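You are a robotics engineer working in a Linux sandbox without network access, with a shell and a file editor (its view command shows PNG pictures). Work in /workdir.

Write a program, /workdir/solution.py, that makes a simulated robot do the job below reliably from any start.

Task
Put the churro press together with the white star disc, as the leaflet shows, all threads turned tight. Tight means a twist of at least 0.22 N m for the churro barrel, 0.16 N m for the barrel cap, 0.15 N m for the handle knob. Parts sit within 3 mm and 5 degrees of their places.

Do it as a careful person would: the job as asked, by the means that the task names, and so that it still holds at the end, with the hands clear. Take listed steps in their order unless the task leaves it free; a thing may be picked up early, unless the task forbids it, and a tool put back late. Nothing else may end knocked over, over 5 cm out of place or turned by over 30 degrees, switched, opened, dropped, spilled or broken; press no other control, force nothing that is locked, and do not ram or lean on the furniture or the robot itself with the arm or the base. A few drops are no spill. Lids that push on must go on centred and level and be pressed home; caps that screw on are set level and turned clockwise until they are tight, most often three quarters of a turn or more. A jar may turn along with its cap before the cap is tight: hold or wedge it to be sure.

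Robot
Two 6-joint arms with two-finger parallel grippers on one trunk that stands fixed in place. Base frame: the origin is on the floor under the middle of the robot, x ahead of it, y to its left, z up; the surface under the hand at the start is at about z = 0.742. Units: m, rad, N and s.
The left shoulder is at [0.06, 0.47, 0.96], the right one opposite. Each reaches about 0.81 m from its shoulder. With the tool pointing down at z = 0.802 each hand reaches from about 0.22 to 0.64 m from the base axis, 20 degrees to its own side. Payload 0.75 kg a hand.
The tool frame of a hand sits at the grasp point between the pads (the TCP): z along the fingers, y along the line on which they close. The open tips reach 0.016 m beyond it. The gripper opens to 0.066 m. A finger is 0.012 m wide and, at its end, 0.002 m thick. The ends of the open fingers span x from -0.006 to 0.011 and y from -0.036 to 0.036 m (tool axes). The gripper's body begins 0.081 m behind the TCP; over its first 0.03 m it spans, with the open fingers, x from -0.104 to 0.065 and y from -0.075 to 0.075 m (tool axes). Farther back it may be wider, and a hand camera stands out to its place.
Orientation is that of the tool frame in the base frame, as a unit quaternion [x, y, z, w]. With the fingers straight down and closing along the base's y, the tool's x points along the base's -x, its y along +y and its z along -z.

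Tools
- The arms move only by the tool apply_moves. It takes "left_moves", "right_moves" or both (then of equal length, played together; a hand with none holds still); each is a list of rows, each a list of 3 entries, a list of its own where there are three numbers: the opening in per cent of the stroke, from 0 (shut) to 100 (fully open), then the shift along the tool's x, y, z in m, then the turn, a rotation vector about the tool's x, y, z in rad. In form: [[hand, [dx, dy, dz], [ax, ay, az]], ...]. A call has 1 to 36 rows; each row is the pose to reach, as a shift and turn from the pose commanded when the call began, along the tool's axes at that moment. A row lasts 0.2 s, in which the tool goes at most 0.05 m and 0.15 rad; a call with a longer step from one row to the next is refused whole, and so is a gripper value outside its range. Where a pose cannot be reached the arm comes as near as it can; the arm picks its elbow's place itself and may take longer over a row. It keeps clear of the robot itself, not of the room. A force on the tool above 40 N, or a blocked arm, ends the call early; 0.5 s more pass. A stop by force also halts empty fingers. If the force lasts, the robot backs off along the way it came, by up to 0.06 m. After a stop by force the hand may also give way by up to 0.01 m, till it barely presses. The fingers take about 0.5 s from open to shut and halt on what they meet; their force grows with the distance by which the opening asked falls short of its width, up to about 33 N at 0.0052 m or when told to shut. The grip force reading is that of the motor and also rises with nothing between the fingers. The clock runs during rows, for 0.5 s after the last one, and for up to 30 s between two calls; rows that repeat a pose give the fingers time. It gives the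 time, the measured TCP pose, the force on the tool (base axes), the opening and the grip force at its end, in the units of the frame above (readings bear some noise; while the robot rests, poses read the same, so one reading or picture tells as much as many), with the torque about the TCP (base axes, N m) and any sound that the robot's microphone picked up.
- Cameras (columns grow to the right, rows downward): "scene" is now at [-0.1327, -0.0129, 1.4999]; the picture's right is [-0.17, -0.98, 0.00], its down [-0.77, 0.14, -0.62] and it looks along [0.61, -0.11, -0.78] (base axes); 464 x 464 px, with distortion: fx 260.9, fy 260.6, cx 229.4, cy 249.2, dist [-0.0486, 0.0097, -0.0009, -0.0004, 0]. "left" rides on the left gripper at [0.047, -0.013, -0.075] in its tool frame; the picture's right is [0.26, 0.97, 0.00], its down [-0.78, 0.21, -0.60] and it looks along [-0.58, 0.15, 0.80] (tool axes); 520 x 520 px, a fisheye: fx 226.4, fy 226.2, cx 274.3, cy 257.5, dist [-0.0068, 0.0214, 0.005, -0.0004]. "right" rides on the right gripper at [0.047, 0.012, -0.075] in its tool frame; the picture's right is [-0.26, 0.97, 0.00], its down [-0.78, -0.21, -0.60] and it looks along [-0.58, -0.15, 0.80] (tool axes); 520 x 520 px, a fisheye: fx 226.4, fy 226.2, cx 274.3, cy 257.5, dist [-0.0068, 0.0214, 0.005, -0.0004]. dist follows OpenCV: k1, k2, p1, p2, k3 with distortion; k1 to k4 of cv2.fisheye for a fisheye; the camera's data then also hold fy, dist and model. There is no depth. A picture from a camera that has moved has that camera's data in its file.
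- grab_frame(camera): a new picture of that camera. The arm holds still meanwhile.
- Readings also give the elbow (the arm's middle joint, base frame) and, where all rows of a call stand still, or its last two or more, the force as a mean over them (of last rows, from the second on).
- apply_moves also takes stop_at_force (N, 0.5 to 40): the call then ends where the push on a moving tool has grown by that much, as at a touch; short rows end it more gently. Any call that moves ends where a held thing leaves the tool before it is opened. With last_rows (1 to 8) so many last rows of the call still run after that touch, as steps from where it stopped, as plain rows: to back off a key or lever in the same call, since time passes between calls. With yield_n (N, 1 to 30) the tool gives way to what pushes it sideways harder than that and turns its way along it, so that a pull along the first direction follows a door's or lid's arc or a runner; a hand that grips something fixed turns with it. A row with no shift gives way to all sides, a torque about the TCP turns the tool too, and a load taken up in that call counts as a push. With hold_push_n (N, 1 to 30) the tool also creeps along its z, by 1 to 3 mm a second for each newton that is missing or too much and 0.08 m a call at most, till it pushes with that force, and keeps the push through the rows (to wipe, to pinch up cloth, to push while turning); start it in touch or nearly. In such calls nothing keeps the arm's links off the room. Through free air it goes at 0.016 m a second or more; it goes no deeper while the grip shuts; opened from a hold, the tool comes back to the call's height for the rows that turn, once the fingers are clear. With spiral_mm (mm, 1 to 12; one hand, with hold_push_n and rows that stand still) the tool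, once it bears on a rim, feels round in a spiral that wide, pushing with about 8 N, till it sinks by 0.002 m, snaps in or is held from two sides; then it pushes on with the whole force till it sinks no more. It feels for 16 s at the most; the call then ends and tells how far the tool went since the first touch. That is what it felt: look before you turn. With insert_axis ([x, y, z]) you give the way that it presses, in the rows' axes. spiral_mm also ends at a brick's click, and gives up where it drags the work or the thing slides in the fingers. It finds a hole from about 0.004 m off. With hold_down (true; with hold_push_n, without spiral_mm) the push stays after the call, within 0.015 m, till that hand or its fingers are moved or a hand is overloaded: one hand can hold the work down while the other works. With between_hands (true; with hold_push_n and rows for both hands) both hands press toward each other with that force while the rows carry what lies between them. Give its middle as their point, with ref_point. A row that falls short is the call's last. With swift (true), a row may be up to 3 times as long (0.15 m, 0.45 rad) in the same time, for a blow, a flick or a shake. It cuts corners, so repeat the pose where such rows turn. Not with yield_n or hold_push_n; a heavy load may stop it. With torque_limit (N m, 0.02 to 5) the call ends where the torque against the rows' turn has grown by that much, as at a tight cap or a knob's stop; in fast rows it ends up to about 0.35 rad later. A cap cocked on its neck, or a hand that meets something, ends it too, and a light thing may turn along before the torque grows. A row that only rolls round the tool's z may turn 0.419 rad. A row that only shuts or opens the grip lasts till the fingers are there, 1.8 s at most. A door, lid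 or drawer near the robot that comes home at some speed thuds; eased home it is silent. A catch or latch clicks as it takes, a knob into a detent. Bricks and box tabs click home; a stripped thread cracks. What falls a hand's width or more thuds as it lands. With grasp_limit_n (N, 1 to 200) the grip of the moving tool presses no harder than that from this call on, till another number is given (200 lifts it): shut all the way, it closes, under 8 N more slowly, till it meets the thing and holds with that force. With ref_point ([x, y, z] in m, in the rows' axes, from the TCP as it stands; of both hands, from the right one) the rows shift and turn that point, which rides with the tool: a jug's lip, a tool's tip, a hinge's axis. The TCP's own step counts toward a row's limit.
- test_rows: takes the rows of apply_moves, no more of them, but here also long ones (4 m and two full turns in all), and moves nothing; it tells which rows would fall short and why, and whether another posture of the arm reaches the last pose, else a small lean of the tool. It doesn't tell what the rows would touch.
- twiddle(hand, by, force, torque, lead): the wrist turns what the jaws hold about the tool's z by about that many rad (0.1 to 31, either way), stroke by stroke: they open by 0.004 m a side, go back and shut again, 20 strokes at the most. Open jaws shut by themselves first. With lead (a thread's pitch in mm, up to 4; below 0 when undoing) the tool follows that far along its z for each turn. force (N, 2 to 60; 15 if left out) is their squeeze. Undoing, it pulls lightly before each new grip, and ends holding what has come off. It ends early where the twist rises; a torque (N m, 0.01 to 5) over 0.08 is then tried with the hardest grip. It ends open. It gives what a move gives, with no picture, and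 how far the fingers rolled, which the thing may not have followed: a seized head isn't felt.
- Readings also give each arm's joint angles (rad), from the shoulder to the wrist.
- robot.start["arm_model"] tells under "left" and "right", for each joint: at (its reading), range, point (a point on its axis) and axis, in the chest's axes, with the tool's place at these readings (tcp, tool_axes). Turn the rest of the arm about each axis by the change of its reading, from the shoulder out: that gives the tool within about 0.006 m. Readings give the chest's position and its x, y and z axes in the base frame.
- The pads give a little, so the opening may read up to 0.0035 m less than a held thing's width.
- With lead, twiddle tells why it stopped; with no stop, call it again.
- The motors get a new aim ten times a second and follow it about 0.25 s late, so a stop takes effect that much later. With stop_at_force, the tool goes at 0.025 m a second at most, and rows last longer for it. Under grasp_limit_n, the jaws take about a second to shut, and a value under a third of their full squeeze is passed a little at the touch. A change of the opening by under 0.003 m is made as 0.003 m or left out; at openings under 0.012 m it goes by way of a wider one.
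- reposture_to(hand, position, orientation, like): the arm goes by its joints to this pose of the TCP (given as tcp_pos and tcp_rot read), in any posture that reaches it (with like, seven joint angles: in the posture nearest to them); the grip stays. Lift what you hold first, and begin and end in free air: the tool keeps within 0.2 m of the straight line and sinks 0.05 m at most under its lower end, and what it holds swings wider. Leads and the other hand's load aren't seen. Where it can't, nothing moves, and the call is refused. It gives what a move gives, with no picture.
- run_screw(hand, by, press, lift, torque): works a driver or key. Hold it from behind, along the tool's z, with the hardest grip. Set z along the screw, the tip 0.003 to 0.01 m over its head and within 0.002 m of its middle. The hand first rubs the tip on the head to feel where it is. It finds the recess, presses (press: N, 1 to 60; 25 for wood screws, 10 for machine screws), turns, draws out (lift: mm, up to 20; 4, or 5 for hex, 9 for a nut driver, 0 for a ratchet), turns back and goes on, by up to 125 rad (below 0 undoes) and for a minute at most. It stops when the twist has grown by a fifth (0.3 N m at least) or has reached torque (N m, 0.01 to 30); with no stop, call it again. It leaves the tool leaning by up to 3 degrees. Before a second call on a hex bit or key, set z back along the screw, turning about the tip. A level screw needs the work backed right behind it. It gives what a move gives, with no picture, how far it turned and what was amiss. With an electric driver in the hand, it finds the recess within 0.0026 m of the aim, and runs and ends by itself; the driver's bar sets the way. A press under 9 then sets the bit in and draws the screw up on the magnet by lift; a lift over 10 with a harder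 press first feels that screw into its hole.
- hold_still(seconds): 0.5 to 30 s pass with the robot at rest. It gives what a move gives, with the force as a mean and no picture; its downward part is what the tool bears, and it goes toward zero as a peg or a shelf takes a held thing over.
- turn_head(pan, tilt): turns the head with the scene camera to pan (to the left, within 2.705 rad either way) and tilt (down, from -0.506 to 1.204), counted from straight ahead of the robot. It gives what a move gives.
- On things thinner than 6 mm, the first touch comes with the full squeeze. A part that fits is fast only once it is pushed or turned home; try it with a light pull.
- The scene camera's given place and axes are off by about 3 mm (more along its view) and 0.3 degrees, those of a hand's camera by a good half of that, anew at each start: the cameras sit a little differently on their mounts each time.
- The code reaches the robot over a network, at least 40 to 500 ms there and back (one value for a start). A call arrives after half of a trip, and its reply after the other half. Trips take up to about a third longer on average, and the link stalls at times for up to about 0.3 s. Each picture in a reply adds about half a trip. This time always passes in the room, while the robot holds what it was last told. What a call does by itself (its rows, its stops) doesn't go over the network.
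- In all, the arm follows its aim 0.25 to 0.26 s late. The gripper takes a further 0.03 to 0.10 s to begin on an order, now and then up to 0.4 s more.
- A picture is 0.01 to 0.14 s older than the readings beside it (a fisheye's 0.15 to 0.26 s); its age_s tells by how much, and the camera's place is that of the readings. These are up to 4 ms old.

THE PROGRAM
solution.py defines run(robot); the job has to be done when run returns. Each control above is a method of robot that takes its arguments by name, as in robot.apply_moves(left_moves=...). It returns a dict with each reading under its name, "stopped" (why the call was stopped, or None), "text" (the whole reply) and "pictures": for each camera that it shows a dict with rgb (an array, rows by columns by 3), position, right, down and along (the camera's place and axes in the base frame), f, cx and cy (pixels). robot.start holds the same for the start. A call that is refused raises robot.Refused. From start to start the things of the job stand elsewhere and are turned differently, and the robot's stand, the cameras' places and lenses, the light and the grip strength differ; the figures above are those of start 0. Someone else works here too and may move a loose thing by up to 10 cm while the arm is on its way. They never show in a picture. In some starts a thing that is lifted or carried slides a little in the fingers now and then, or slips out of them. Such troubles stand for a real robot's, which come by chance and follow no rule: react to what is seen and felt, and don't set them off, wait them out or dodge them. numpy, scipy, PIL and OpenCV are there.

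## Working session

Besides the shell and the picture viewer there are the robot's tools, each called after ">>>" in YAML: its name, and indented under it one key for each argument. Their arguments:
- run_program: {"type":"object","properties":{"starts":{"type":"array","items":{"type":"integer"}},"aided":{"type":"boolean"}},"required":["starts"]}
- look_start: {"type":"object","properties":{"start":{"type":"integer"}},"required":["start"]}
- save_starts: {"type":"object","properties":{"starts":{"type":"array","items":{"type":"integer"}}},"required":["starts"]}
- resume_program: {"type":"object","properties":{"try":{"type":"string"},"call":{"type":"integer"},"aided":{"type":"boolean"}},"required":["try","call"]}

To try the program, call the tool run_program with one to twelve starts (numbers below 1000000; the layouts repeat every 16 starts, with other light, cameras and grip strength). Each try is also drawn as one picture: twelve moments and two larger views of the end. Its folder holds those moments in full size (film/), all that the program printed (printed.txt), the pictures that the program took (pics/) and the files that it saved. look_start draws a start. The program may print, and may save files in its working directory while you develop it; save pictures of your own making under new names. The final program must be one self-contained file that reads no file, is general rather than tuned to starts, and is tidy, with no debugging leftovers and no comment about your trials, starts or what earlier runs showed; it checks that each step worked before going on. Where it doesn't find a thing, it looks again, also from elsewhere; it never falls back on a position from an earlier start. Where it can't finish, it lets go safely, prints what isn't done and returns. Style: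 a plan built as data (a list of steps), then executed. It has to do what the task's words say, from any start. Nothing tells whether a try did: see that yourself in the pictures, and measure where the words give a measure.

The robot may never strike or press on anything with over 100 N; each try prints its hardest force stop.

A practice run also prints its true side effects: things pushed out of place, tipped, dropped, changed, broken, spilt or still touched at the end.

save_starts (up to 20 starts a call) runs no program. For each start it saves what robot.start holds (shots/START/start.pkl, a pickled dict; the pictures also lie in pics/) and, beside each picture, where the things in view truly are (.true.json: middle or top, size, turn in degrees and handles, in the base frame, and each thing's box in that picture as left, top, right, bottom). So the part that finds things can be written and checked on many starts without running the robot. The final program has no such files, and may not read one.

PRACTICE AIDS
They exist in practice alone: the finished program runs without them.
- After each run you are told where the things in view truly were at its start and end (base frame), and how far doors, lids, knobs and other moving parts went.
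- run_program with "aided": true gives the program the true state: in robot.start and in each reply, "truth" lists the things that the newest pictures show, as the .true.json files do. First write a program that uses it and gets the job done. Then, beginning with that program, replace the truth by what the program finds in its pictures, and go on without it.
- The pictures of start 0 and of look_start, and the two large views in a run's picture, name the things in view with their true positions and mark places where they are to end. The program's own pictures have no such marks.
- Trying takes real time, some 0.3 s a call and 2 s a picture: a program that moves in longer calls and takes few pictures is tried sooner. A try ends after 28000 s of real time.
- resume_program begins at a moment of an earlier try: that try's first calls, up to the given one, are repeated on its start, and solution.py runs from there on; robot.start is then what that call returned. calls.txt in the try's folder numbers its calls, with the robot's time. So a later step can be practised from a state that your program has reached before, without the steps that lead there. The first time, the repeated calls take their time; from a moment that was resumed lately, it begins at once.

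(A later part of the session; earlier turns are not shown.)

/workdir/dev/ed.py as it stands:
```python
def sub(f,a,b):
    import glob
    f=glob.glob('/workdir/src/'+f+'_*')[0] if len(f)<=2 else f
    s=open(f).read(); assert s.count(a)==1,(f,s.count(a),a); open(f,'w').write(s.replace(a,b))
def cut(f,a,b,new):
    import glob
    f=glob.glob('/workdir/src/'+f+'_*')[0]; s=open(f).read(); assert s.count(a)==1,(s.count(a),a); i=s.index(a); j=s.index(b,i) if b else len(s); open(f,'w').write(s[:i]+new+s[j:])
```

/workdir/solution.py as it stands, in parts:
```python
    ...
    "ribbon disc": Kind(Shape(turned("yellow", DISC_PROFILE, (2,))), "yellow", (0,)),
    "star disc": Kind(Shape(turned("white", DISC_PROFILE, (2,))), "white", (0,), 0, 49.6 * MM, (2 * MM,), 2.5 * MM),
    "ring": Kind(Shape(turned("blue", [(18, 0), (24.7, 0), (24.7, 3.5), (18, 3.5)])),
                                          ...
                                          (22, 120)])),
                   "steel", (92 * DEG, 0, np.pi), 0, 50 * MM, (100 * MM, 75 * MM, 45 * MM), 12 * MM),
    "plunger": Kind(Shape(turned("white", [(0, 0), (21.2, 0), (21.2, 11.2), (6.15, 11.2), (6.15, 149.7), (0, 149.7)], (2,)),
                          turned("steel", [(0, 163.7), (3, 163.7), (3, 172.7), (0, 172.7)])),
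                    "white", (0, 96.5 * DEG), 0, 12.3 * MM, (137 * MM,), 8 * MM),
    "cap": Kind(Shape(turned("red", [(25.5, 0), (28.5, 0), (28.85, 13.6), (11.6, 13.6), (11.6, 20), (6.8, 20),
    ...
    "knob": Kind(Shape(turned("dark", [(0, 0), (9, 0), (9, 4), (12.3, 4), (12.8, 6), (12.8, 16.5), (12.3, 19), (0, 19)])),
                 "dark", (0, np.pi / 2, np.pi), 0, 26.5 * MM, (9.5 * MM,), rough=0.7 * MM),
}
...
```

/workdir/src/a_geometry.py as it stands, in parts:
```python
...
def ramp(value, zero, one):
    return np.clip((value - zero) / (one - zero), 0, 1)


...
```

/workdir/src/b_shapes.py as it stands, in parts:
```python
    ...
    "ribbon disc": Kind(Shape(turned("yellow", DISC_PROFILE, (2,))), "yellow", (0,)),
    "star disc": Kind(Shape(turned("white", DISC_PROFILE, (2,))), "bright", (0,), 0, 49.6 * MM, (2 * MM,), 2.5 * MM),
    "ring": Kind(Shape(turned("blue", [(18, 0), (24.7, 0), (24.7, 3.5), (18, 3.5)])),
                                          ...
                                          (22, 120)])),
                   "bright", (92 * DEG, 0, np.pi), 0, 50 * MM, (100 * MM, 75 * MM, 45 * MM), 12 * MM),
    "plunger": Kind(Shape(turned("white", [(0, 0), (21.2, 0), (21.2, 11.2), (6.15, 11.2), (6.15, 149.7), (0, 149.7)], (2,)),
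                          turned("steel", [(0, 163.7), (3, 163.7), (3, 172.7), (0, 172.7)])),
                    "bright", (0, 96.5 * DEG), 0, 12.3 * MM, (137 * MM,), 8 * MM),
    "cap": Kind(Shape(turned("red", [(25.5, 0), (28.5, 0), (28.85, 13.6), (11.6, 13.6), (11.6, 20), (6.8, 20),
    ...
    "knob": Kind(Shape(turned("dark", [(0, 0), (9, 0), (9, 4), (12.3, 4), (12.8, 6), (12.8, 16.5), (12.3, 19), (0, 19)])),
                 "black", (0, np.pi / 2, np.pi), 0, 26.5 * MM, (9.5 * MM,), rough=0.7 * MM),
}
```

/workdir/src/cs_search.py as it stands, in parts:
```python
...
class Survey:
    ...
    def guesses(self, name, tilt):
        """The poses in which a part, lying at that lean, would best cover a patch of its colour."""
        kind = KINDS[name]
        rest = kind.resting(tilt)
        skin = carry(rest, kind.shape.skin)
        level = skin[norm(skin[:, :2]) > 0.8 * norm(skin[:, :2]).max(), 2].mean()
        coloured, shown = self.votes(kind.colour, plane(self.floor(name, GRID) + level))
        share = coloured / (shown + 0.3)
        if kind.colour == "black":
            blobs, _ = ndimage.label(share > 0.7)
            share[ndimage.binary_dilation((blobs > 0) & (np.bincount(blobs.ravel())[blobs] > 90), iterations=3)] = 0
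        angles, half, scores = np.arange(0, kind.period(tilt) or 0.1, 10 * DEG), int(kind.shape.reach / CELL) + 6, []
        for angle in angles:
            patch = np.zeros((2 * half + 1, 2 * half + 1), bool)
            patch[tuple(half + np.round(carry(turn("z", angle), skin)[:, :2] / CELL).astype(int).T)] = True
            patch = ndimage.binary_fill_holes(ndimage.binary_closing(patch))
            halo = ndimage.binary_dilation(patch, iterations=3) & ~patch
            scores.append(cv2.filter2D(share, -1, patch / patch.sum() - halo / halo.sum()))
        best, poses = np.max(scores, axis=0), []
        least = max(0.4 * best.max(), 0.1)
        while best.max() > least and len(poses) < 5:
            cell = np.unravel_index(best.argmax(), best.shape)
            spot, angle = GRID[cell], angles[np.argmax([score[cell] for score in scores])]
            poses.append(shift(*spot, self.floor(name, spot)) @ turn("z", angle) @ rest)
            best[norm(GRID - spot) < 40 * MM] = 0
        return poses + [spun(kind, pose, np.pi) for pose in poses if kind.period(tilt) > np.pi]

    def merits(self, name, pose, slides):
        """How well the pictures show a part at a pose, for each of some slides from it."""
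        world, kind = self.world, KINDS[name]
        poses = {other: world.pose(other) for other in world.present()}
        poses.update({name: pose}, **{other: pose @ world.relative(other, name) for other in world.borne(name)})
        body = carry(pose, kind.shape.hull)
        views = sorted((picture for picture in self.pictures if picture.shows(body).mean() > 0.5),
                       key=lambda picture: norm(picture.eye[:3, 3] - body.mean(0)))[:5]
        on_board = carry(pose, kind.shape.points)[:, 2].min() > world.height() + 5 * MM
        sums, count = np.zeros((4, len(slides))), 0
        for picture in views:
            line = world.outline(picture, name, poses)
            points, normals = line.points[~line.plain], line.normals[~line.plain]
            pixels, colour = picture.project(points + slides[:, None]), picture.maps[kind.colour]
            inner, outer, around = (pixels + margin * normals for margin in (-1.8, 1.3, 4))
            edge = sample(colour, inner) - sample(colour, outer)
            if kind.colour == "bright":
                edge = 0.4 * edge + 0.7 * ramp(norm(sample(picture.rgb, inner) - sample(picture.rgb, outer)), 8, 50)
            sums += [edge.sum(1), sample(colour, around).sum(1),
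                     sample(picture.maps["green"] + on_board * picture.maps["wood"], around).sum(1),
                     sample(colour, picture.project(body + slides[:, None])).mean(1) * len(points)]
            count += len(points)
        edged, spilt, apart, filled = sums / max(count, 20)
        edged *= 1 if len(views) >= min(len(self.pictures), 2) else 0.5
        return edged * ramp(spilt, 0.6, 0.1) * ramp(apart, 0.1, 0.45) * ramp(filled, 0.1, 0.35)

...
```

```bash
cd /workdir; cat src/d_motion.py src/e_grasps.py
```

```text
# ---------------------------------------------------------------- moving

STRAIGHTEST = 0.42  # the elbow's reading at which the arm is taken to be stretched
LEAST_STEP = MM * np.array([2, 4, 4, 3, 3, 3])  # a joint that breaks loose jumps about this far
STIFFNESS = np.array([130, 300, 230, 55, 55, 9.5])  # of the joints, in N m per rad
DECK_EDGE = np.array([0.15, 0.9])  # x and z of the front edge of the deck that bears the arms
OTHER = dict(zip(SIDES, SIDES[::-1]))


class Halt(Setback):
    """A move ended early."""


class Arm:
    """Moves one arm along joint paths, aiming beyond them by as much as its soft joints will lag."""

    def __init__(self, robot, world, side):
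        self.robot, self.world, self.side = robot, world, side
        self.lags = MM * np.array([[2.5, 4.1, 2.6, 2.5, 4, 2], [-2.5, 0.7, 0.4, -2.5, -2, -2]])  # falling, rising
        self.gape = STROKE
        self.reply = robot.start
        self.rest()

    @property
    def q(self):
        return self.world.joints[self.side]

    @property
    def tool(self):
        return self.world.pose(self.side)

    @property
    def opening(self):
        return self.world.opening[self.side]

    def call(self, control, **arguments):
        self.reply = getattr(self.robot, control)(**arguments)
        self.world.read(self.reply)
        return self.reply["stopped"]

    @staticmethod
    def load(q):
        return 1 + abs(burden(q)) * (0, 1, 1, 0, 0, 0)

    def lag(self, q, rising):
        return np.where(rising, self.lags[1], self.lags[0]) * self.load(q)

    def rest_lag(self, q):
        """The lag at which friction bears nothing, so that the arm does not creep."""
        return self.lags.mean(0) * self.load(q)

    def swing_to(self, aim):
        """Commands a posture joint by joint. Tells whether the robot agreed."""
        pose = links(self.side, aim)[2]
        try:
            self.call("reposture_to", hand=self.side, position=pose[:3, 3].tolist(), like=np.insert(aim, 2, 0).tolist(),
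                      orientation=Rotation.from_matrix(pose[:3, :3]).as_quat().tolist())
        except self.robot.Refused:
            return False
        self.aim = aim.copy()
        return True

    def rest(self):
        """Commands the posture that the arm is in, whatever was commanded before."""
        if not self.swing_to(self.q - self.rest_lag(self.q)):
            self.aim = self.q.copy()  # after a stop, the measured pose is the commanded one

    def ease(self):
        """Stops pressing."""
        self.play([self.q - self.rest_lag(self.q)])

    def rows(self, aims):
        back = inverse(links(self.side, self.aim)[2])
        steps = [gap(np.eye(4), back @ links(self.side, aim)[2]) for aim in aims]
        return [[100 * self.gape / STROKE, step[:3].tolist(), step[3:].tolist()] for step in steps]

    def between(self, start, end, stride, swing):
        """Postures from one to another, so close that the tool goes and turns no more than that in each."""
        for count in itertools.count(1):
            path = np.linspace(start, end, count + 1)
            poses = [links(self.side, q)[2] for q in path]
            steps = map(gap, poses, poses[1:])
            if all(norm(step[:3]) < stride and norm(step[3:]) < swing for step in steps):
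                return list(path[1:])

    def play(self, aims, **options):
        """Commands these postures in turn. Rows cannot steer a wrist that is straight, so that is done by joints."""
        aims = [np.clip(aim, JOINT_LOW + 0.005, JOINT_HIGH - 0.005) for aim in aims]
        aims = [q for start, end in zip([self.aim] + aims, aims) for q in self.between(start, end, 48 * MM, 0.145)]
        for straight, run in itertools.groupby(aims, lambda aim: abs(aim[4]) < 0.12):
            run = list(run)
            if straight and not options and self.swing_to(run[-1]):
                continue
            for batch in (run[first:first + 36] for first in range(0, len(run), 36)):
                stopped = self.call("apply_moves", **{self.side + "_moves": self.rows(batch)}, **options)
                self.aim = batch[-1]
                if stopped or abs(self.q - self.aim).max() > 0.3:
                    self.rest()
                    raise Halt(f"the {self.side} arm fell short: {stopped or 'it took another posture'}")

    def follow(self, path, free=True):
        """Moves through these joint readings. In free air, it learns from how far it falls short."""
        aims, last, lag, run = [], self.q, self.q - self.aim, np.zeros(6)
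        for q in path:
            step = q - last
            run = np.where(step * run < 0, step, run + step)
            lag = np.where(abs(run) > 1e-3, self.lag(q, run > 0), lag)
            aims.append(q - lag)
            last = q
        self.play(aims + aims[-1:] * 2 + [last - self.rest_lag(last)] * free)
        seen = (self.q - aims[-1]) / self.load(self.q)
        for j, trust in ((1, 0.3), (2, 0.1)):
            if free and abs(run[j]) > 0.02:
                self.lags[int(run[j] > 0), j] += trust * np.clip(seen[j] - self.lags[int(run[j] > 0), j], -MM, MM)

    def pressing(self, q, force):
        """The aim at which the tool, stopped at that posture, presses straight down with that force."""
        give = -force * slope(lambda x: links(self.side, x)[2], q, range(6))[2] / STIFFNESS
        return q + give - np.where(abs(give) > 0.002, self.lag(q, give > 0), self.rest_lag(q))

    def twist(self):
        """The torque against a clockwise turn."""
        return self.reply[self.side + "_torque"][2]

    def grip(self, gape, force=200):
        self.gape = float(np.clip(gape, 0, STROKE))
        self.play([self.aim] * 4, grasp_limit_n=force)

    def nearest(self, tool, like):
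        """The posture for a tool pose, drawn in towards the shoulder if it is out of reach."""
        for _ in range(150):
            found = self.world.postures(self.side, tool)
            if found and found[0][2] > STRAIGHTEST:
                q = min(found, key=lambda q: norm(wrap(q - like)))
                return np.clip(like + wrap(q - like), JOINT_LOW, JOINT_HIGH)
            tool = shift(*2 * MM * unit((sided(self.side, SHOULDER) - tool)[:2, 3] + HAND * tool[:2, 2])) @ tool
        return like

    def line(self, q, tool, stride):
        """The postures on the straight way from one posture to a tool pose."""
        start = self.world.tool(self.side, q)
        twist, path = gap(start, tool), [q]
        count = int(max(norm(twist[:3]), 0.1 * norm(twist[3:])) / stride) + 1
        for k in range(count):
            path.append(self.nearest(nudged(start, twist * (k + 1) / count), path[-1]))
        return path[1:]

    def glide(self, tool, stride=6 * MM, free=True):
        self.follow(self.line(self.q, tool, stride), free)

    def roll_to(self, angle):
        self.play([np.r_[self.aim[:5], angle]] * 2)

    def travel(self, goal):
        """Goes to a posture by the shortest of some detours that keeps clear of everything."""
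        clearance, start = Clearance(self.world, self.side), self.q
        ends = [(self.world.tool(self.side, q), clearance.room(q, self.opening)) for q in (start, goal)]

        def detours(q):
            tool = self.world.tool(self.side, q)
            inward = unit((sided(self.side, SHOULDER) - tool)[:2, 3])
            return [[]] + [[self.nearest(shift(z=up) @ tool, q), self.nearest(shift(*back * inward, up) @ tool, q)]
                           for back, up in ((0, 0.04), (0, 0.1), (0, 0.17), (0, 0.24), (0.1, 0.03), (0.1, 0.3))]

        def length(way):
            return norm(np.diff(way, axis=0) * (3, 3, 2, 1, 1, 0.3)).sum()

        best = (-np.inf, None)
        for way in sorted(([start, *out, *back[::-1], goal] for out in detours(start) for back in detours(goal)),
                          key=length):
            path = [q for a, b in zip(way, way[1:]) if norm(a - b) for q in self.between(a, b, 25 * MM, 0.12)]
            spare = 0.0
            for q in path:
                tool = self.world.tool(self.side, q)
                wanted = min([25 * MM] + [room - MM + 0.25 * norm((tool - end)[:3, 3]) for end, room in ends])
                spare = min(spare, clearance.room(q, self.opening) - wanted)
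                if spare <= best[0]:
                    break
            else:
                best = (spare, path)
            if spare >= 0:
                break
        if best[0] < -15 * MM:
            raise Setback(f"the {self.side} arm finds no clear way")
        self.follow(best[1] or [goal])

    def settle(self, tool, point=(0, 0, 0), within=0.7 * MM, height=3 * MM, askew=1.1 * DEG):
        """Brings a point of the tool frame to its place. Joints that stick are moved only if they must."""
        scale = np.array([within, within, height, askew, askew, askew])

        def place(q):
            return self.world.tool(self.side, q) @ shift(*point)

        for _ in range(12):
            error = gap(place(self.q), tool @ shift(*point)) / scale
            if max(norm(error[:2]), abs(error[2]), norm(error[3:])) < 1:
                return True
            effect = slope(place, self.q, range(6)) / scale[:, None]
            choices = []
            for used in itertools.product((0, 1), repeat=6):
                step = np.linalg.lstsq(effect * used, error, rcond=1e-3)[0] * used
                scatter = np.where(abs(step) < LEAST_STEP, 1, 0.35) * LEAST_STEP * used
                choices.append((norm(effect @ step - error) ** 2 + ((effect * scatter) ** 2).sum() * 0.15, step))
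            step = min(choices[1:], key=lambda choice: choice[0])[1]
            self.follow(self.between(self.q, self.q + step, 3 * MM, 0.03))
        return False


class Clearance:
    """Tells how much room an arm has among the things on the table."""

    def __init__(self, world, side, without=(), alone=False):
        self.world, self.side = world, side
        held = world.borne(side)
        standing = [name for name in world.present() if name not in (*held, *without, "board")]
        self.things = cKDTree(np.vstack([world.clutter, (9, 9, 9)]
                                        + [carry(world.pose(name), KINDS[name].shape.skin) for name in standing]))
        self.load = np.vstack([np.zeros((0, 3))]
                              + [carry(world.relative(name, side), KINDS[name].shape.hull) for name in held])
        self.other = None if alone else world.balls(OTHER[side], world.joints[OTHER[side]], world.opening[OTHER[side]])

    def rooms(self, centres, radii):
        """For each ball, its distance from the things and the robot, and its height above the ground."""
        rooms = np.minimum(self.things.query(centres, distance_upper_bound=0.1)[0],
                           norm(np.maximum(centres[:, ::2] - DECK_EDGE, 0)))
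        if self.other:
            rooms = np.minimum(rooms, (cdist(centres, self.other[0]) - self.other[1]).min(1))
        return rooms - radii, centres[:, 2] - radii - self.world.ground(centres, radii)

    def room(self, q, opening):
        centres, radii = self.world.balls(self.side, q, opening)
        centres = np.vstack([centres, carry(self.world.tool(self.side, q), self.load)])
        return np.min(self.rooms(centres, np.r_[radii, np.full(len(self.load), 2 * MM)]))
# ---------------------------------------------------------------- choosing grasps

FINGERTIP = MM * np.array([(-2, 0, 16), (8.3, 0, 17.2)])
FINGERS = 2 * len(FINGER_BALLS)
REGRASP_COST = 6.0


@dataclass(frozen=True)
class Hold:
    """A way to hold a part: the jaws close across its axis, against which the tool is tilted."""
    side: str
    tilt: float
    height: float
    aside: float = 0.0
    along: float = 0.0

    def pad(self, kind):
        """The point of the tool frame that takes the part. A shallow grip uses the fingertip's lower corner."""
        corner = max(5.5 * MM - kind.bite, 0) * np.clip(self.tilt / (30 * DEG), -1, 1)
        return np.array([3 * MM - corner if self.tilt else MM, 0, FINGERTIP[0, 2] - kind.bite])

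    def grasp(self, kind):
        """The tool's pose in the part's frame, but for the turn about the part's axis."""
        return shift(self.along, self.aside, self.height) @ DOWN @ turn("y", self.tilt) @ shift(*-self.pad(kind))


@dataclass
class Stance:
    """How an arm stands to a part."""
    cost: float
    tool: np.ndarray
    q: np.ndarray


def holds(name):
    kind = KINDS[name]
    return [Hold(side, tilt * DEG, height, aside) for side in SIDES for tilt in range(-165, 181, 15)
            for height in kind.grips for aside in {kind.wall, -kind.wall}]


def strain(q):
    """How awkward a posture is."""
    spare = np.minimum(q - JOINT_LOW, (JOINT_HIGH - q) * (1, 4, 1, 1, 1, 1)).min()
    if spare < 0.1 or q[2] < STRAIGHTEST + 0.03 or abs(q[3]) > 1.75 or abs(q[4]) < 0.2:
        return np.inf
    return (ramp(spare, 0.4, 0.1) + ramp(q[2], 0.8, STRAIGHTEST) + ramp(abs(q[4]), 0.5, 0.2) + 0.5 * (q[4] < 0)
            + 0.5 * q[3] ** 2 + 0.03 * q[5] ** 2)


def easiest(world, side, tool):
    """The strain and the posture in which a tool pose is best reached."""
    return min([(strain(q), q) for q in world.postures(side, tool)], key=lambda each: each[0], default=(np.inf, None))


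def stances(clearance, name, pose, grasp, lift=0.0, every=None):
    """The ways in which an arm can have that grasp on a part at that pose and as much higher, the best first."""
    world, side, kind = clearance.world, clearance.side, KINDS[name]
    opening, ground, found = min(kind.width + 16 * MM, STROKE), world.ground(pose[:3, 3]), []
    tips = np.vstack([FINGERTIP + (0, way * opening / 2, 0) for way in (1, -1)])
    for spin in np.arange(0, 6.28, every or kind.symmetry or 15 * DEG):
        tool = pose @ turn("z", spin) @ grasp
        too_low = ground - carry(tool, tips)[:, 2].min()
        if tool[2, 2] > 0.05 or too_low > 7 * MM:
            continue
        tool = tool @ shift(z=max(too_low, 0) / tool[2, 2]) if abs(tool[2, 1]) > 0.1 else shift(z=max(too_low, 0)) @ tool
        cost, q = easiest(world, side, tool)
        if lift and cost < np.inf:
            cost = max(cost, easiest(world, side, shift(z=lift) @ tool)[0])
        if cost == np.inf:
            continue
        centres, radii = world.balls(side, q, opening)
        rooms, heights = clearance.rooms(centres, radii)
        own = cdist(centres[FINGERS:], carry(pose, kind.shape.hull)).min(1) - radii[FINGERS:]
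        room = min(rooms[:FINGERS].min() + 4 * MM, rooms[FINGERS:].min(), heights[FINGERS:].min(), own.min() + 8 * MM,
                   clearance.rooms(centres + standoff(tool), radii)[0].min())
        if room > 7 * MM and heights.min() > -5 * MM:
            cost += 3 * ramp(room, 25 * MM, 7 * MM) ** 2 + 1.5 * (1 + tool[2, 2]) + 10 * tool[2, 1] ** 2
            found.append(Stance(cost, tool, q))
    return sorted(found, key=lambda stance: stance.cost)


def standoff(tool):
    """From where the tool comes to a grasp."""
    return 45 * MM * unit(0.5 * UP - tool[:3, 2])


def options(world, name, pose, among=None, lift=0.0, without=()):
    """The best stance for each hold that is possible on a part at that pose."""
    clearances = {side: Clearance(world, side, (name, *without), alone=True) for side in SIDES}
    found = {hold: stances(clearances[hold.side], name, pose, hold.grasp(KINDS[name]), lift)
             for hold in among or holds(name)}
    return {hold: ways[0] for hold, ways in found.items() if ways}


def free_spots(world, name, radius, allowed, ideal):
    """Bare spots of the table with that much room around them: the best first, and well apart."""
    bare = np.zeros(GRID.shape[:2], bool)
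    bare[tuple(np.round((world.bare - GRID[0, 0]) / CELL).astype(int).T)] = True
    things = [carry(world.pose(other), KINDS[other].shape.skin) for other in world.present() if other != name]
    things = np.vstack(things + [world.clutter, (9, 9, 9)])
    spots, rooms = GRID[bare], CELL * ndimage.distance_transform_edt(np.pad(bare, 1))[1:-1, 1:-1][bare] + 5 * MM
    rooms = np.minimum(rooms, cKDTree(things[:, :2]).query(spots)[0]) - radius
    from_tall = cKDTree(things[things[:, 2] > world.height() + 0.065, :2]).query(spots)[0]
    costs = norm(spots - ideal) + 0.15 * ramp(rooms, 0.04, 0) + 0.1 * ramp(from_tall, 0.15, 0.05)
    costs[(rooms < 8 * MM) | ~allowed(spots) | (world.ground(spots) > world.height())] = np.inf
    while costs.min() < np.inf:
        spot = spots[costs.argmin()]
        costs[norm(spots - spot) < 0.05] = np.inf
        yield spot


def route(world, name, wanted, ideal):
    """How to take a part so as to get one of the wanted holds on it in the end.

    Gives the hold, its stance, and the pose in which to set the part down for a new hold (None if none is needed)."""
    kind = KINDS[name]
    here = options(world, name, world.pose(name))
    onward = {hold: (stance.cost, None) for hold, stance in wanted.items()}

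    def best(choices):
        costs = {hold: choices[hold].cost + onward[hold][0] for hold in choices if hold in onward}
        return min(costs.items(), key=lambda each: each[1], default=(None, np.inf))

    stations = []
    for tilt in dict.fromkeys((0, *kind.rests[:2])):
        rest = kind.resting(tilt)
        radius = norm(carry(rest, kind.shape.hull)[:, :2]).max()
        period = 2 * np.pi if abs(np.cos(tilt)) < 0.9 else kind.symmetry
        for spot in itertools.islice(free_spots(world, name, radius, lambda spots: spots[:, 0] > 0.27, ideal), 7):
            if best(here)[1] < (REGRASP_COST + 3 if tilt == 0 else 4 * REGRASP_COST):
                break
            for angle in np.arange(0, period or 0.1, 45 * DEG):
                pose = shift(*spot, world.height()) @ turn("z", angle) @ rest
                stations.append((pose, options(world, name, pose)))
            for pose, choices in stations * 2:
                further = REGRASP_COST + best(choices)[1]
                for hold, stance in choices.items():
                    if stance.cost + further < onward.get(hold, (np.inf,))[0]:
                        onward[hold] = (stance.cost + further, pose)
    hold = best(here)[0]
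    if hold is None:
        raise Setback(f"no hand can take the {name} as it lies")
    return hold, here[hold], onward[hold][1]
```

```bash
cd /workdir; cat src/f_handling.py src/g_assembly.py
```

```text
# ---------------------------------------------------------------- handling

PARKED = postures("right", shift(0.25, -0.52, 1.08) @ DOWN)[0]
WORKPLACE = np.array([0.34, -0.08])


class Workshop:
    """The robot at its table: looks, takes parts and sets them down."""

    def __init__(self, robot):
        self.robot, self.world = robot, World()
        self.world.read(robot.start)
        self.arms = {side: Arm(robot, self.world, side) for side in SIDES}

    def snap(self, camera):
        picture = self.world.picture(camera, self.robot.grab_frame(camera=camera)["pictures"][camera])
        if camera in SIDES and self.arms[camera].gape and self.world.pose(camera)[2, 2] < -0.8:
            self.world.learn_mount(picture)
        return picture

    def look(self, camera, names=None):
        return self.world.learn(self.snap(camera), names)

    def park(self, side):
        if abs(self.arms[side].q - PARKED)[:3].max() > 0.1:
            self.arms[side].travel(PARKED)

    def holder(self, name):
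        return self.arms[self.world.root(name)]

    def clasps(self, arm, name):
        """Whether the fingers are as far apart as that part is wide."""
        return -4.5 * MM < arm.opening - KINDS[name].width < 3 * MM

    def confirm(self, side, name):
        if self.look(side).get(name, 0) < SEEN:
            raise Setback(f"the {name} is not where it should be")

    def pick(self, name, hold, lift=35 * MM):
        world, arm, kind = self.world, self.arms[hold.side], KINDS[name]
        self.park(OTHER[hold.side])
        ways = stances(Clearance(world, hold.side, (name,)), name, world.pose(name), hold.grasp(kind))
        if not ways:
            raise Setback(f"there is no room to take the {name}")
        arm.gape = min(kind.width + (12 if kind.wall else 22) * MM, STROKE)
        away, grasp = standoff(ways[0].tool), inverse(world.pose(name)) @ ways[0].tool
        arm.travel(arm.nearest(shift(*away) @ ways[0].tool, ways[0].q))
        for share in (0.45, 0):
            world.unsettle(name, 2 * MM)
            self.confirm(hold.side, name)
            tool = shift(*share * away) @ world.pose(name) @ grasp
            arm.glide(tool)
        arm.settle(tool, within=1.2 * MM, height=max(MM, kind.bite / 3))
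        arm.grip(0, 10 if kind.wall else 200)
        if not self.clasps(arm, name):
            raise Setback(f"the fingers missed the {name}")
        pose = world.relative(name, hold.side)
        world.put(name, hold.side, arm.tool @ shift(y=-carry(pose, (0, 0, hold.height))[1] - hold.aside) @ pose)
        world.loosen(name, (MM, 0.4 * MM, MM), np.array([1.5, 3, 1.5]) * (3 if kind.wall else 1) * DEG, hold.pad(kind))
        arm.glide(shift(z=lift) @ arm.tool)
        self.confirm(hold.side, name)

    def let_go(self, name, by=8 * MM):
        self.holder(name).grip(KINDS[name].width + 2 * by)

    def hover(self, name, pose, lift, without=(), every=15 * DEG):
        """Brings a held part to that height above a pose. Gives the pose, turned about its axis as suits the arm."""
        arm = self.holder(name)
        grasp = inverse(self.world.relative(name, arm.side))
        ways = stances(Clearance(self.world, arm.side, without, alone=True), name, pose, grasp, lift, every)
        if not ways:
            raise Setback(f"the {name} cannot be brought to its place as it is held")
        arm.travel(arm.nearest(shift(z=lift) @ ways[0].tool, ways[0].q))
        return ways[0].tool @ inverse(grasp)

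    def tool_for(self, name, pose):
        return pose @ inverse(self.world.relative(name, self.world.root(name)))

    def set_down(self, name, pose):
        world, arm = self.world, self.holder(name)
        level = pose[2, 3] - world.height()
        pose = self.hover(name, pose, 25 * MM)
        self.confirm(arm.side, name)
        pose[2, 3] = world.height() + level
        arm.glide(shift(z=-3 * MM) @ self.tool_for(name, pose), 3 * MM, free=False)
        pose[:2, 3] = world.pose(name)[:2, 3]
        arm.ease()
        self.let_go(name)
        world.lay(name, pose, 2 * MM)
        arm.glide(shift(*standoff(arm.tool)) @ arm.tool)
        self.confirm(arm.side, name)

    def fetch(self, name, wanted):
        """Gets a part into one of the wanted holds, setting it down on the way if need be."""
        for _ in range(5):
            hold, _, station = route(self.world, name, wanted, WORKPLACE)
            self.pick(name, hold)
            if station is None:
                return
            self.set_down(name, station)
# ---------------------------------------------------------------- assembling

@dataclass(frozen=True)
class Seat:
    """Where a part goes. Heights are those of its underside, on the axis of the part named."""
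    base: str
    gates: tuple            # (part, height) of each opening that it has to meet, from the top down
    rest: float             # where it stops when it is only pushed
    tilts: tuple = None     # the range of holds in which either hand may bring it; None for the right, from above


@dataclass(frozen=True)
class Thread:
    home: float
    pitch: float
    tight: float
    counter: str            # the part that the left hand holds against the turn
    grip: float             # how high on the part the right fingertips come


SEATS = {
    "star disc": Seat("foot", (("foot", 35.7 * MM),), 18 * MM, (-46 * DEG, 46 * DEG)),
    "ring": Seat("foot", (("foot", 35.7 * MM),), 23.6 * MM, (-46 * DEG, 46 * DEG)),
    "barrel": Seat("foot", (("foot", 35.7 * MM),), 33.8 * MM),
    "plunger": Seat("barrel", (("barrel", 120 * MM),), 0.5 * MM, (-46 * DEG, 91 * DEG)),
    "cap": Seat("barrel", (("plunger", 172.7 * MM), ("barrel", 120 * MM)), 118.8 * MM),
    "handle": Seat("plunger", (("plunger", 172.7 * MM),), 149.7 * MM),
    "knob": Seat("plunger", (("plunger", 172.7 * MM),), 170.6 * MM),
}
THREADS = {
    "barrel": Thread(26.7 * MM, 3 * MM, 0.22, "foot", 104 * MM),
    "cap": Thread(112.8 * MM, 3 * MM, 0.16, "barrel", 1 * MM),
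    "knob": Thread(164 * MM, 1 * MM, 0.15, "handle", 5 * MM),
}
COUNTER_HOLDS = {
    "foot": [Hold("left", tilt * DEG, 28 * MM) for tilt in (-60, -63)],
    "barrel": [Hold("left", -90 * DEG, height * MM) for height in (55, 70)],
    "handle": [Hold("left", tilt * DEG, 6 * MM, along=36 * MM) for tilt in (80, 90)],
}
SPARE_TORQUE = 0.16  # what the friction of wrist and thread may take from the twist that is read
GAP = 5 * MM         # how far above an opening a part is lined up


class Job(Workshop):
    """The steps of the leaflet. The right hand turns; the left hand holds against it."""

    def __init__(self, robot):
        super().__init__(robot)
        self.fitted, self.steadied = set(), None

    def press(self):
        return ["foot"] + self.world.borne("foot")

    def above(self, base, height, like=np.eye(4)):
        """The level pose at some height on a part's axis."""
        return shift(*carry(self.world.pose(base), (0, 0, height))) @ turn("z", heading(like))

    def watch(self, side, name):
        """Looks at a part and the press with a hand's camera, and with that of the hand that holds the press."""
        self.world.let_slide("foot", MM)
        names = list({name, *self.press()})
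        cameras = ["left"] * (self.steadied == "handle") + [side]
        if max([self.look(camera, names).get(name, 0) for camera in cameras]) < SEEN:
            raise Setback(f"the {name} is not where it should be")

    # ---- putting parts on

    def bring(self, name):
        """Fetches a part and holds it over its place."""
        world, seat = self.world, SEATS[name]
        top = self.above(*seat.gates[0], world.pose(seat.base))
        low = top if seat.base == "foot" else self.above(seat.base, seat.rest, top)
        lift = (top - low)[2, 3] + 22 * MM
        among = ([hold for hold in holds(name) if seat.tilts[0] < hold.tilt < seat.tilts[1]] if seat.tilts
                 else [Hold("right", 0, KINDS[name].grips[0])])
        if world.root(name) not in SIDES:
            self.release()
            self.fetch(name, options(world, name, low, among, lift, self.press()))
        return self.hover(name, low, lift, self.press(), 90 * DEG if KINDS[name].symmetry else 15 * DEG)

    def line_up(self, name, like, base, height):
        """Centres a held part at some height on the axis of another."""
        world, arm = self.world, self.holder(name)
        arm.glide(self.tool_for(name, self.above(base, height + 2 * MM, like)), 3 * MM)
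        for _ in range(6):
            self.watch(arm.side, name)
            goal = self.above(base, height, like)
            off = gap(goal, world.pose(name))
            if norm(off[:2]) < 0.7 * MM and abs(off[2]) < 2 * MM and norm(off[3:5]) < 2 * DEG:
                return
            arm.settle(self.tool_for(name, goal), world.relative(name, arm.side)[:3, 3], 0.5 * MM, 1.5 * MM)

    def sink(self, name, pose):
        """Lowers a held part towards a pose until it is stopped. Gives how far above the pose it then is."""
        arm = self.holder(name)

        def left():
            return (self.world.pose(name) - pose)[2, 3]

        start = left()
        while left() > -8 * MM:
            before = left()
            step = 15 * MM if 18 * MM < before < start - 40 * MM else 6 * MM
            arm.glide(self.tool_for(name, shift(z=before - step) @ pose), step / 3, free=False)
            if left() > before - step / 3:
                arm.play([arm.pressing(arm.q, 8)] * 3)
                if left() > before - step / 2:
                    break
        return left()

    def drop_in(self, name):
        """Lays a flat part into the foot."""
        world, seat = self.world, SEATS[name]
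        like, arm = self.bring(name), self.holder(name)
        world.let_slide("foot", 2 * MM)
        self.watch(arm.side, name)
        self.line_up(name, like, "foot", seat.gates[0][1] + 4 * MM)
        self.let_go(name, 3 * MM)
        self.leave(name, seat.rest)
        arm.glide(shift(z=25 * MM) @ arm.tool)
        self.check_seated(arm.side, name, seat.rest)

    def leave(self, name, height):
        base = SEATS[name].base
        self.world.put(name, base, self.above(base, height, self.world.pose(name)))
        self.world.loosen(name, (MM, MM, 1.5 * MM), np.array([1.5, 1.5, 3 * bool(KINDS[name].symmetry)]) * DEG)

    def check_seated(self, side, name, height):
        self.watch(side, name)
        pose = self.world.relative(name, SEATS[name].base)
        if norm(pose[:2, 3]) > 2.5 * MM or pose[2, 3] > height + 3 * MM or lean(pose) > 5 * DEG:
            self.fitted.discard(name)
            raise Setback(f"the {name} does not sit in its place")
        self.fitted.add(name)

    def put_on(self, name):
        """Pushes a part onto its seat, and gives it a first turn if it has a thread."""
        world, seat, thread = self.world, SEATS[name], THREADS.get(name)
        like, arm = self.bring(name), self.holder(name)
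        if thread:
            if thread.counter != "foot":
                self.steady(thread.counter)
            first, last = self.free_roll(arm.q, arm.nearest(self.tool_for(name, self.above(seat.base, seat.rest, like)), arm.q))
            like = turn("z", arm.q[5] - first) @ like
            arm.roll_to(first)
        world.let_slide("foot", 2 * MM)
        self.watch(arm.side, name)
        for gate, following in zip(seat.gates, seat.gates[1:] + (None,)):
            self.line_up(name, like, gate[0], gate[1] + GAP)
            if following:
                arm.glide(shift(z=-40 * MM) @ arm.tool, 2 * MM, free=False)
                world.unsettle(gate[0], 3 * MM)
        short = self.sink(name, self.above(seat.base, seat.rest, like))
        log("short", short * 1e3, F(arm), tr(name))
        if short > 7 * MM:
            raise Setback(f"the {name} stopped {short / MM:.0f} mm short of its place")
        height = seat.rest
        if thread:
            self.stroke(name, last)
            height = max(thread.home, height - thread.pitch * (arm.q[5] - first) / (2 * np.pi))
        arm.ease()
        self.let_go(name)
        self.leave(name, height)
        self.check_seated(arm.side, name, height)
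        if not thread:
            self.withdraw(arm)

    def withdraw(self, arm):
        arm.glide(arm.tool @ shift(z=-75 * MM), 12 * MM)

    # ---- holding against the turn

    def steady(self, name):
        """Takes a part of the press with the left hand."""
        world, arm = self.world, self.arms["left"]
        if self.steadied == name:
            return
        ways = options(world, name, world.pose(name), COUNTER_HOLDS[name], without=self.press())
        if not ways:
            raise Setback(f"there is no room to hold the {name}")
        way = min(ways.values(), key=lambda stance: stance.cost)
        offset = shift(*-world.pose(name)[:3, 3]) @ way.tool
        arm.gape = min(KINDS[name].width + 22 * MM, STROKE)
        arm.travel(arm.nearest(way.tool @ shift(z=-60 * MM), way.q))
        for back in (30 * MM, 0):
            self.look("left", self.press())
            arm.glide(shift(*world.pose(name)[:3, 3]) @ offset @ shift(z=-back))
        arm.settle(shift(*world.pose(name)[:3, 3]) @ offset, within=1.2 * MM)
        arm.grip(0)
        self.steadied = name
        if not self.clasps(arm, name):
            raise Setback(f"the left fingers missed the {name}")

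    def release(self):
        if self.steadied:
            arm = self.arms["left"]
            arm.ease()
            arm.grip(KINDS[self.steadied].width + 22 * MM)
            self.steadied = None
            self.withdraw(arm)
            self.world.let_slide("foot", 2 * MM)

    # ---- turning

    def free_roll(self, *postures):
        """The widest range in which the right wrist can roll at these postures."""
        arm, clearance = self.arms["right"], Clearance(self.world, "right", self.press())
        clearance.load = clearance.load[:0]
        angles = np.arange(-2.8, 2.81, 0.05)
        rooms = np.array([min(clearance.room(np.r_[q[:5], angle], min(arm.opening + 8 * MM, STROKE)) for q in postures) for angle in angles])
        runs, _ = ndimage.label(rooms > min(12 * MM, rooms.max() - 11 * MM))
        free = angles[runs == 1 + np.bincount(runs)[1:].argmax()]
        log("roll", free[0], free[-1], rooms.min(), rooms.max())
        return free[0], free[-1]

    def astride(self, name, height, roll):
        """The right arm's posture with its fingertips around a part of the press."""
        q = self.arms["right"].nearest(self.above(name, height + FINGERTIP[0, 2]) @ DOWN, PARKED)
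        return np.r_[q[:5], roll]

    def stroke(self, name, last):
        """Turns the part in the right hand until the wrist is at that angle. Tells whether it has become tight."""
        arm, thread = self.arms["right"], THREADS[name]
        start, axis, force = arm.tool, self.above(name, 0), 4 if self.steadied else 14
        first = arm.q[5]

        def aim(angle):
            screwed = turn("z", first - angle) @ shift(z=thread.pitch * (first - angle) / (2 * np.pi))
            return arm.pressing(arm.nearest(axis @ screwed @ inverse(axis) @ start, np.r_[arm.q[:5], angle]), force)

        while arm.q[5] < last - 0.1:
            if last - first > 0.8:
                try:
                    arm.play([aim(arm.q[5])] * 2 + [aim(angle) for angle in np.arange(last, arm.q[5], -0.08)[::-1]],
                             torque_limit=0.15)
                    log("run", F(arm), tr(name), tr("foot"))
                    return False
                except Halt:
                    if not self.steadied:
                        return True
            twists = [0.0]
            while len(twists) < 6 or max(twists[-3:]) > 0.15:
                if arm.aim[5] > last:
                    return False
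                arm.roll_to(arm.aim[5] + (0.05 if twists[-1] < thread.tight else 0.025))
                twists.append(arm.twist())
                log("twist", F(arm), tr(name), tr(thread.counter))
                if min(twists[-2:]) > thread.tight + SPARE_TORQUE:
                    return True
        return False

    def screw(self, name, until):
        """Turns a part of the press, stroke by stroke, until it is tight or has come down to that height."""
        world, arm, seat, thread = self.world, self.arms["right"], SEATS[name], THREADS[name]
        gape = KINDS[name].width + 10 * MM
        arm.grip(gape)
        first, last = self.free_roll(self.astride(name, thread.grip, 0))
        if norm((arm.tool - world.tool("right", self.astride(name, thread.grip, 0)))[:3, 3]) > 30 * MM:
            arm.travel(self.astride(name, thread.grip + 75 * MM, (first + last) / 2))
            self.watch("right", name)
            arm.glide(world.tool("right", self.astride(name, thread.grip, arm.q[5])))
        turns = (seat.rest - thread.home) / thread.pitch + 1.5
        for _ in range(int(2 * np.pi * turns / (last - first)) + 1):
            arm.glide(world.tool("right", self.astride(name, thread.grip, arm.q[5])))
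            arm.roll_to(first)
            arm.settle(world.tool("right", self.astride(name, thread.grip, first)), within=MM, height=2 * MM)
            arm.grip(0)
            if not self.clasps(arm, name):
                raise Setback(f"the fingers missed the {name}")
            tight = self.stroke(name, last)
            arm.ease()
            arm.grip(gape)
            world.placed[name][2, 3] -= thread.pitch * (arm.q[5] - first) / (2 * np.pi) / 2
            world.loosen(name, (0, 0, 2 * MM), (0, 0, 0))
            world.let_slide("foot", 2 * MM)
            self.watch("right", name)
            log("depth", world.relative(name, seat.base)[:3, 3] * 1e3, tr(name), tr(seat.base))
            if tight or world.relative(name, seat.base)[2, 3] < until:
                return self.withdraw(arm)
        self.fitted.discard(name)
        raise Setback(f"the {name} does not draw tight")

    def run_down(self, name):
        self.screw(name, THREADS[name].home + 0.3 * MM)

    def tighten(self, name):
        self.steady(THREADS[name].counter)
        self.screw(name, -np.inf)
        self.release()
        self.check_seated("right", name, THREADS[name].home)

    def square_up(self, name):
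        """Turns the plunger's square so that the handle will point at the left hand."""
        world, arm = self.world, self.arms["right"]
        arm.travel(self.astride(name, SQUARE[0] + 45 * MM, 0))
        arm.grip(24 * MM)
        world.unsettle(name, 2 * MM)
        self.watch("right", "cap")
        arm.glide(world.tool("right", self.astride(name, SQUARE[0] + 4 * MM, 0)) @ shift(-2 * MM))
        for _ in range(4):
            arm.grip(0)
            flat = arm.opening < 2 * SQUARE_HALF
            log("square", arm.opening, heading(arm.tool) / DEG, tr(name))
            arm.grip(22 * MM)
            if flat:
                world.placed[name] = world.placed[name] @ turn("z", heading(arm.tool) - heading(world.pose(name)))
                return self.withdraw(arm)
            arm.roll_to(arm.q[5] + 0.7)
        raise Setback("the fingers do not find the flats of the plunger's square")
```

```bash
cd /workdir; for f in exp/a.py exp/b.py exp/c.py exp/s.py; do echo "## $f"; cat $f; done; cat lg; cat dev/t3.py; cat dev/see.py
```

```text
## exp/a.py
def main(robot):
    s=seeded(robot,Workshop); w=s.world
    ok=lambda p:(norm(p-(.06,-.47))<.54)&(norm(p-(.06,.47))<.72)&(p[...,0]>.3)
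    if not ok(w.pose('foot')[:2,3]):
        A=shift(*next(free_spots(w,'foot',.036,ok,np.array([.36,-.08]))),w.height())
        s.fetch('foot',options(w,'foot',A)); s.set_down('foot',A); mark('foot',s)
    for n in ('star disc','ring'):
        top=lambda: shift(*w.pose('foot')[:2,3],w.height()+.0357)
        a=s.fetch(n,options(w,n,top(),lift=.02,without=('foot',))); log(tr(n))
        p=s.hover(n,top(),.02,('foot',)); R=turn('z',heading(p)); w.let_slide('foot',.002); s.look(a.side,[n,'foot'])
        for z in(.008,.0035,.0035,.0035):
            t=s.tool_for(n,shift(z=z)@top()@R); n0=Spy.n; log('settle',a.settle(t,height=.0012),Spy.n-n0); w.let_slide('foot',.001); s.look(a.side,[n,'foot']); g=gap(top()@R,w.pose(n))*U; log('off',g,tr(n),tr('foot'))
            if z<.005 and norm(g[:2])<.8: break
        mark('over '+n,s)
        s.let_go(n,.003); w.put(n,'foot',shift(z=-.018 if n!='ring' else -.0125)@top()); w.loosen(n,[.001]*3,[.02]*3)
        a.glide(shift(z=.03)@a.tool); s.look(a.side); log(tr(n),tr('foot')); mark('done '+n,s)
    n='barrel'
    a=s.fetch(n,options(w,n,shift(z=-.015)@top(),[Hold('right',0,.1)],.03,('foot',)))
    p=s.hover(n,top(),.02,('foot',)); s.look(a.side); mark('over barrel',s)
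## exp/b.py
def main(robot):
    s=seeded(robot,Workshop); w=s.world; a=s.arms['right']; b=s.arms['left']; n='barrel'
    w.let_slide('foot',.003); w.loosen(n,[0,0,.002],[0]*3); s.look('right',[n,'foot']); log('depth',w.relative(n,'foot')[2,3]*1e3)
    own=('foot','ring','star disc','barrel'); g=Hold('left',-60*DEG,.028).grasp(KINDS['foot'])
    S=stances(Clearance(w,'left',own,alone=True),'foot',w.pose('foot'),g)[0]; g=inverse(w.pose('foot'))@S.tool
    t=shift(*w.pose(n)[:3,3])@shift(z=.120)@turn('z',np.arctan2(S.tool[1,2],S.tool[0,2])+np.pi)@DOWN
    q=min([easiest(w,'right',t@turn('z',k)) for k in (0,np.pi)],key=lambda e:e[0])[1]; mid=q[5]; q[5]-=.2
    a.glide(shift(z=.09)@a.tool,.015); t=w.tool('right',q); a.travel(a.nearest(shift(z=.08)@t,q))
    b.gape=STROKE; b.travel(b.nearest(S.tool@shift(z=-.06),S.q)); s.look('left')
    b.glide(w.pose('foot')@g@shift(z=-.03)); s.look('left'); b.glide(w.pose('foot')@g); log(gap(b.tool,w.pose('foot')@g)*U,F(b)); b.grip(0); log(b.opening,tr('foot')); s.look('left'); s.snap('scene'); s.snap('right')
    s.look('right'); t[:2,3]=w.pose(n)[:2,3]; a.glide(t); a.grip(0); log(F(a),Clearance(w,'right',own).room(a.q,a.opening)); s.snap('scene'); mark('held',s)
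    for k in range(2):
        q=a.aim.copy()
        for r in np.arange(-.15,.21,.05):
            q[5]=mid+r; a.play([q.copy()]*3); log(round(r,2),F(a),robot.truth[TN[n]]['yaw'],tr('foot'),'L',F(b)[:45])
        a.ease(); a.grip(.057); q[5]=mid-.2; a.play([q.copy()]*3); a.grip(0)
## exp/c.py
def main(robot):
    s=seeded(robot,Job); w=s.world; a=s.arms['right']; b=s.arms['left']
    s.tighten('knob'); mark('knob tight',s)
    for x in SIDES: s.park(x)
## exp/s.py
def main(robot):
    s=seeded(robot,Job)
#!/bin/bash
d=$(ls -d /workdir/runs/${1}* | tail -1); tr -s ' ' < $d/log.txt | sed -E "s/(${X:-boar|ribb}):[^]]*\] ?//g; s/tau \[[^]]*\]//" | cut -c1-${W:-220}
from lib import *
SEAT={'star disc':(.04,0.01),'ring':(.04,.01),'barrel':(.021,.03),'plunger':(.11,.04),'cap':(.13,.08),'handle':(.173,.04),'knob':(.187,.03)}
for s in map(int,sys.argv[1:]):
    w=tworld(s); out=[]; t0=time.time()
    A=next(free_spots(w,'foot',.036,lambda p:(norm(p-(.06,-.47))<.55)&(norm(p-(.06,.47))<.72)&(p[:,0]>.3),np.array([.36,-.08])),None)
    if A is None: print(s,'no spot'); continue
    w.lay('foot',shift(*A,w.height()),.001)
    for n,(z,lift) in SEAT.items():
        among=[h for h in holds(n) if n in('star disc','ring','plunger') or (h.side=='right' and h.tilt==0 and h.height==KINDS[n].grips[0])]
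        want=options(w,n,shift(*A,w.height()+z),among,lift,('foot',)); o=n+':'
        for k in range(4):
            try: h,st,p=route(w,n,want,np.array([.36,-.05]))
            except Setback as e: o+=f'FAIL({len(want)})'; break
            o+=f'{h.side[0]}{h.tilt/DEG:.0f}/{h.height*1e3:.0f}({st.cost:.1f})' if n=='barrel' else f'{h.side[0]}{h.tilt/DEG:.0f}({st.cost:.1f})'
            if p is None: break
            w.lay(n,p,.001); o+='>'
        w.missing.add(n); out.append(o)
    print(s,A,' '.join(out),round(time.time()-t0))
"""see.py run n[:part] ... : overlay after learning (part: zoom on it, raw beside it)"""
from lib import *
r=sys.argv[1]; S=shots(r); ims=[]
for a in sys.argv[2:]:
    n,_,part=a.partition(':'); w,p=load(r,S[int(n)]); res=w.learn(p); print(n,p.camera,{k:round(v,2) for k,v in res.items()})
    if part:
        part=[k for k in KINDS if k.startswith(part)][0]; u=p.project(carry(w.pose(part),KINDS[part].shape.hull)); c=(u.min(0)+u.max(0))/2; h=np.clip((u.max(0)-u.min(0)).max()*.7,35,250); Z=int(np.clip(round(200/h),1,7)); k=200
        c=np.clip((c*Z).astype(int),k,p.clear.shape[0]*Z-k)
        for im in (overlay(w,p,Z),): ims.append(im[c[1]-k:c[1]+k,c[0]-k:c[0]+k])
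    else: ims.append(overlay(w,p,2)[:800,60:1040])
sheet(ims,min(len(ims),4 if part else 2))
```

```bash
cd /workdir/dev; cat > /tmp/e.py <<'E'
from ed import *
sub('b','"bright", (0,), 0, 49.6','"white", (0,), 0, 49.6')
sub('b','"bright", (92','"steel", (92')
sub('b','"bright", (0, 96.5','"white", (0, 96.5')
sub('b','"black", (0, np','"dark", (0, np')
sub('cs','kind.colour == "black"','kind.colour == "dark"')
sub('cs','kind.colour == "bright"','kind.colour == "steel"')
sub('cs','ramp(filled, 0.1, 0.35)','ramp(filled, 0.15, 0.45)')
E
PYTHONPATH=. python /tmp/e.py; time python sv.py 032 033 012
```

```text
start16 ring:99/0/0 star:90/0/14 plun:74/0/21 barr:56/52/54@yoke knob:75/78/43@post | 96 93 91 93 96 98 100 88 81 100 fl2.9 e8  h-5 10
start17 ring:99/0/0 star:87/0/22 plun:67/0/19 barr:74/71/39@foot knob:91/90/-0 | 91 82 79 93 96 100 91 85 83 100 fl7.5 e8  h-5 14
start18 ring:99/0/0 star:84/0/26 plun:71/0/22 barr:49/50/43@cap knob:81/85/23 | 91 82 90 95 95 95 94 83 69 100 fl0.3 e5  h-3 15
start19 ring:98/0/0 star:86/0/29 plun:49/0/25 barr:74/72/46@barr knob:84/89/54@brac | 94 80 91 94 97 97 88 83 85 100 fl7.3 e8  h0 14
start20 ring:98/0/0 star:86/0/31 plun:61/0/20 barr:73/71/47@barr knob:87/88/27 | 98 96 92 94 91 98 100 87 80 100 fl6.6 e8  h-4 13
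start22 ring:57/0/0 star:86/0/32 plun:77/0/19 barr:58/57/49@knob knob:88/92/48@post | 91 71 87 92 96 99 81 85 72 100 fl4.0 e6  h-6 14
start23 ring:99/0/0 star:90/0/21 plun:54/0/20 barr:67/63/42@knob knob:84/87/54@post | 91 91 86 94 94 100 89 83 82 100 fl3.1 e2  h-8 13
start25 ring:99/0/0 star:88/0/37@plun plun:43/0/14 barr:77/70/41@cap knob:94/93/56@post | 94 80 85 94 96 97 90 75 75 100 fl12.5 e4  h-9 15
start26 ring:88/0/1 star:91/0/24 plun:66/0/20 barr:82/77/55@yoke knob:65/62/23 | 97 90 95 94 96 99 99 83 68 100 fl1.7 e11  h-3 14
start27 ring:99/0/0 star:87/0/18 plun:41/0/19 barr:72/71/40@knob knob:73/82/52@brac | 93 84 87 91 95 100 100 84 71 100 fl5.1 e3  h-8 14
start28 ring:98/0/1 star:92/0/28 plun:60/0/20 barr:68/64/42@barr knob:88/87/46@post | 88 82 82 94 94 93 90 81 83 100 fl4.1 e2  h-5 14
start29 ring:97/0/0 star:83/0/28 plun:63/0/22 barr:76/72/48@barr knob:88/88/0 | 89 77 90 92 95 96 80 88 81 100 fl13.6 e9  h-12 16
start31 ring:99/0/0 star:88/0/28 plun:33/0/20 barr:57/54/43@hand knob:87/86/65@bar | 93 68 92 93 96 98 87 81 84 100 fl5.1 e4  h-5 14
start14 ring:99/0/0 star:87/0/33 plun:29/0/23 barr:66/65/46@barr knob:92/94/44@post | 97 74 85 93 95 100 100 79 100 fl7.5 e3 BAD plunger h-9 14
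_start8 ring:99/0/0 star:83/0/32 plun:76/0/18 barr:80/77/51@barr knob:45/53/37@post | 99 89 90 93 96 100 100 90 74 100 fl5.6 e8  h-1 15
real	1m49.650s
user	3m19.232s
sys	0m0.646s
```

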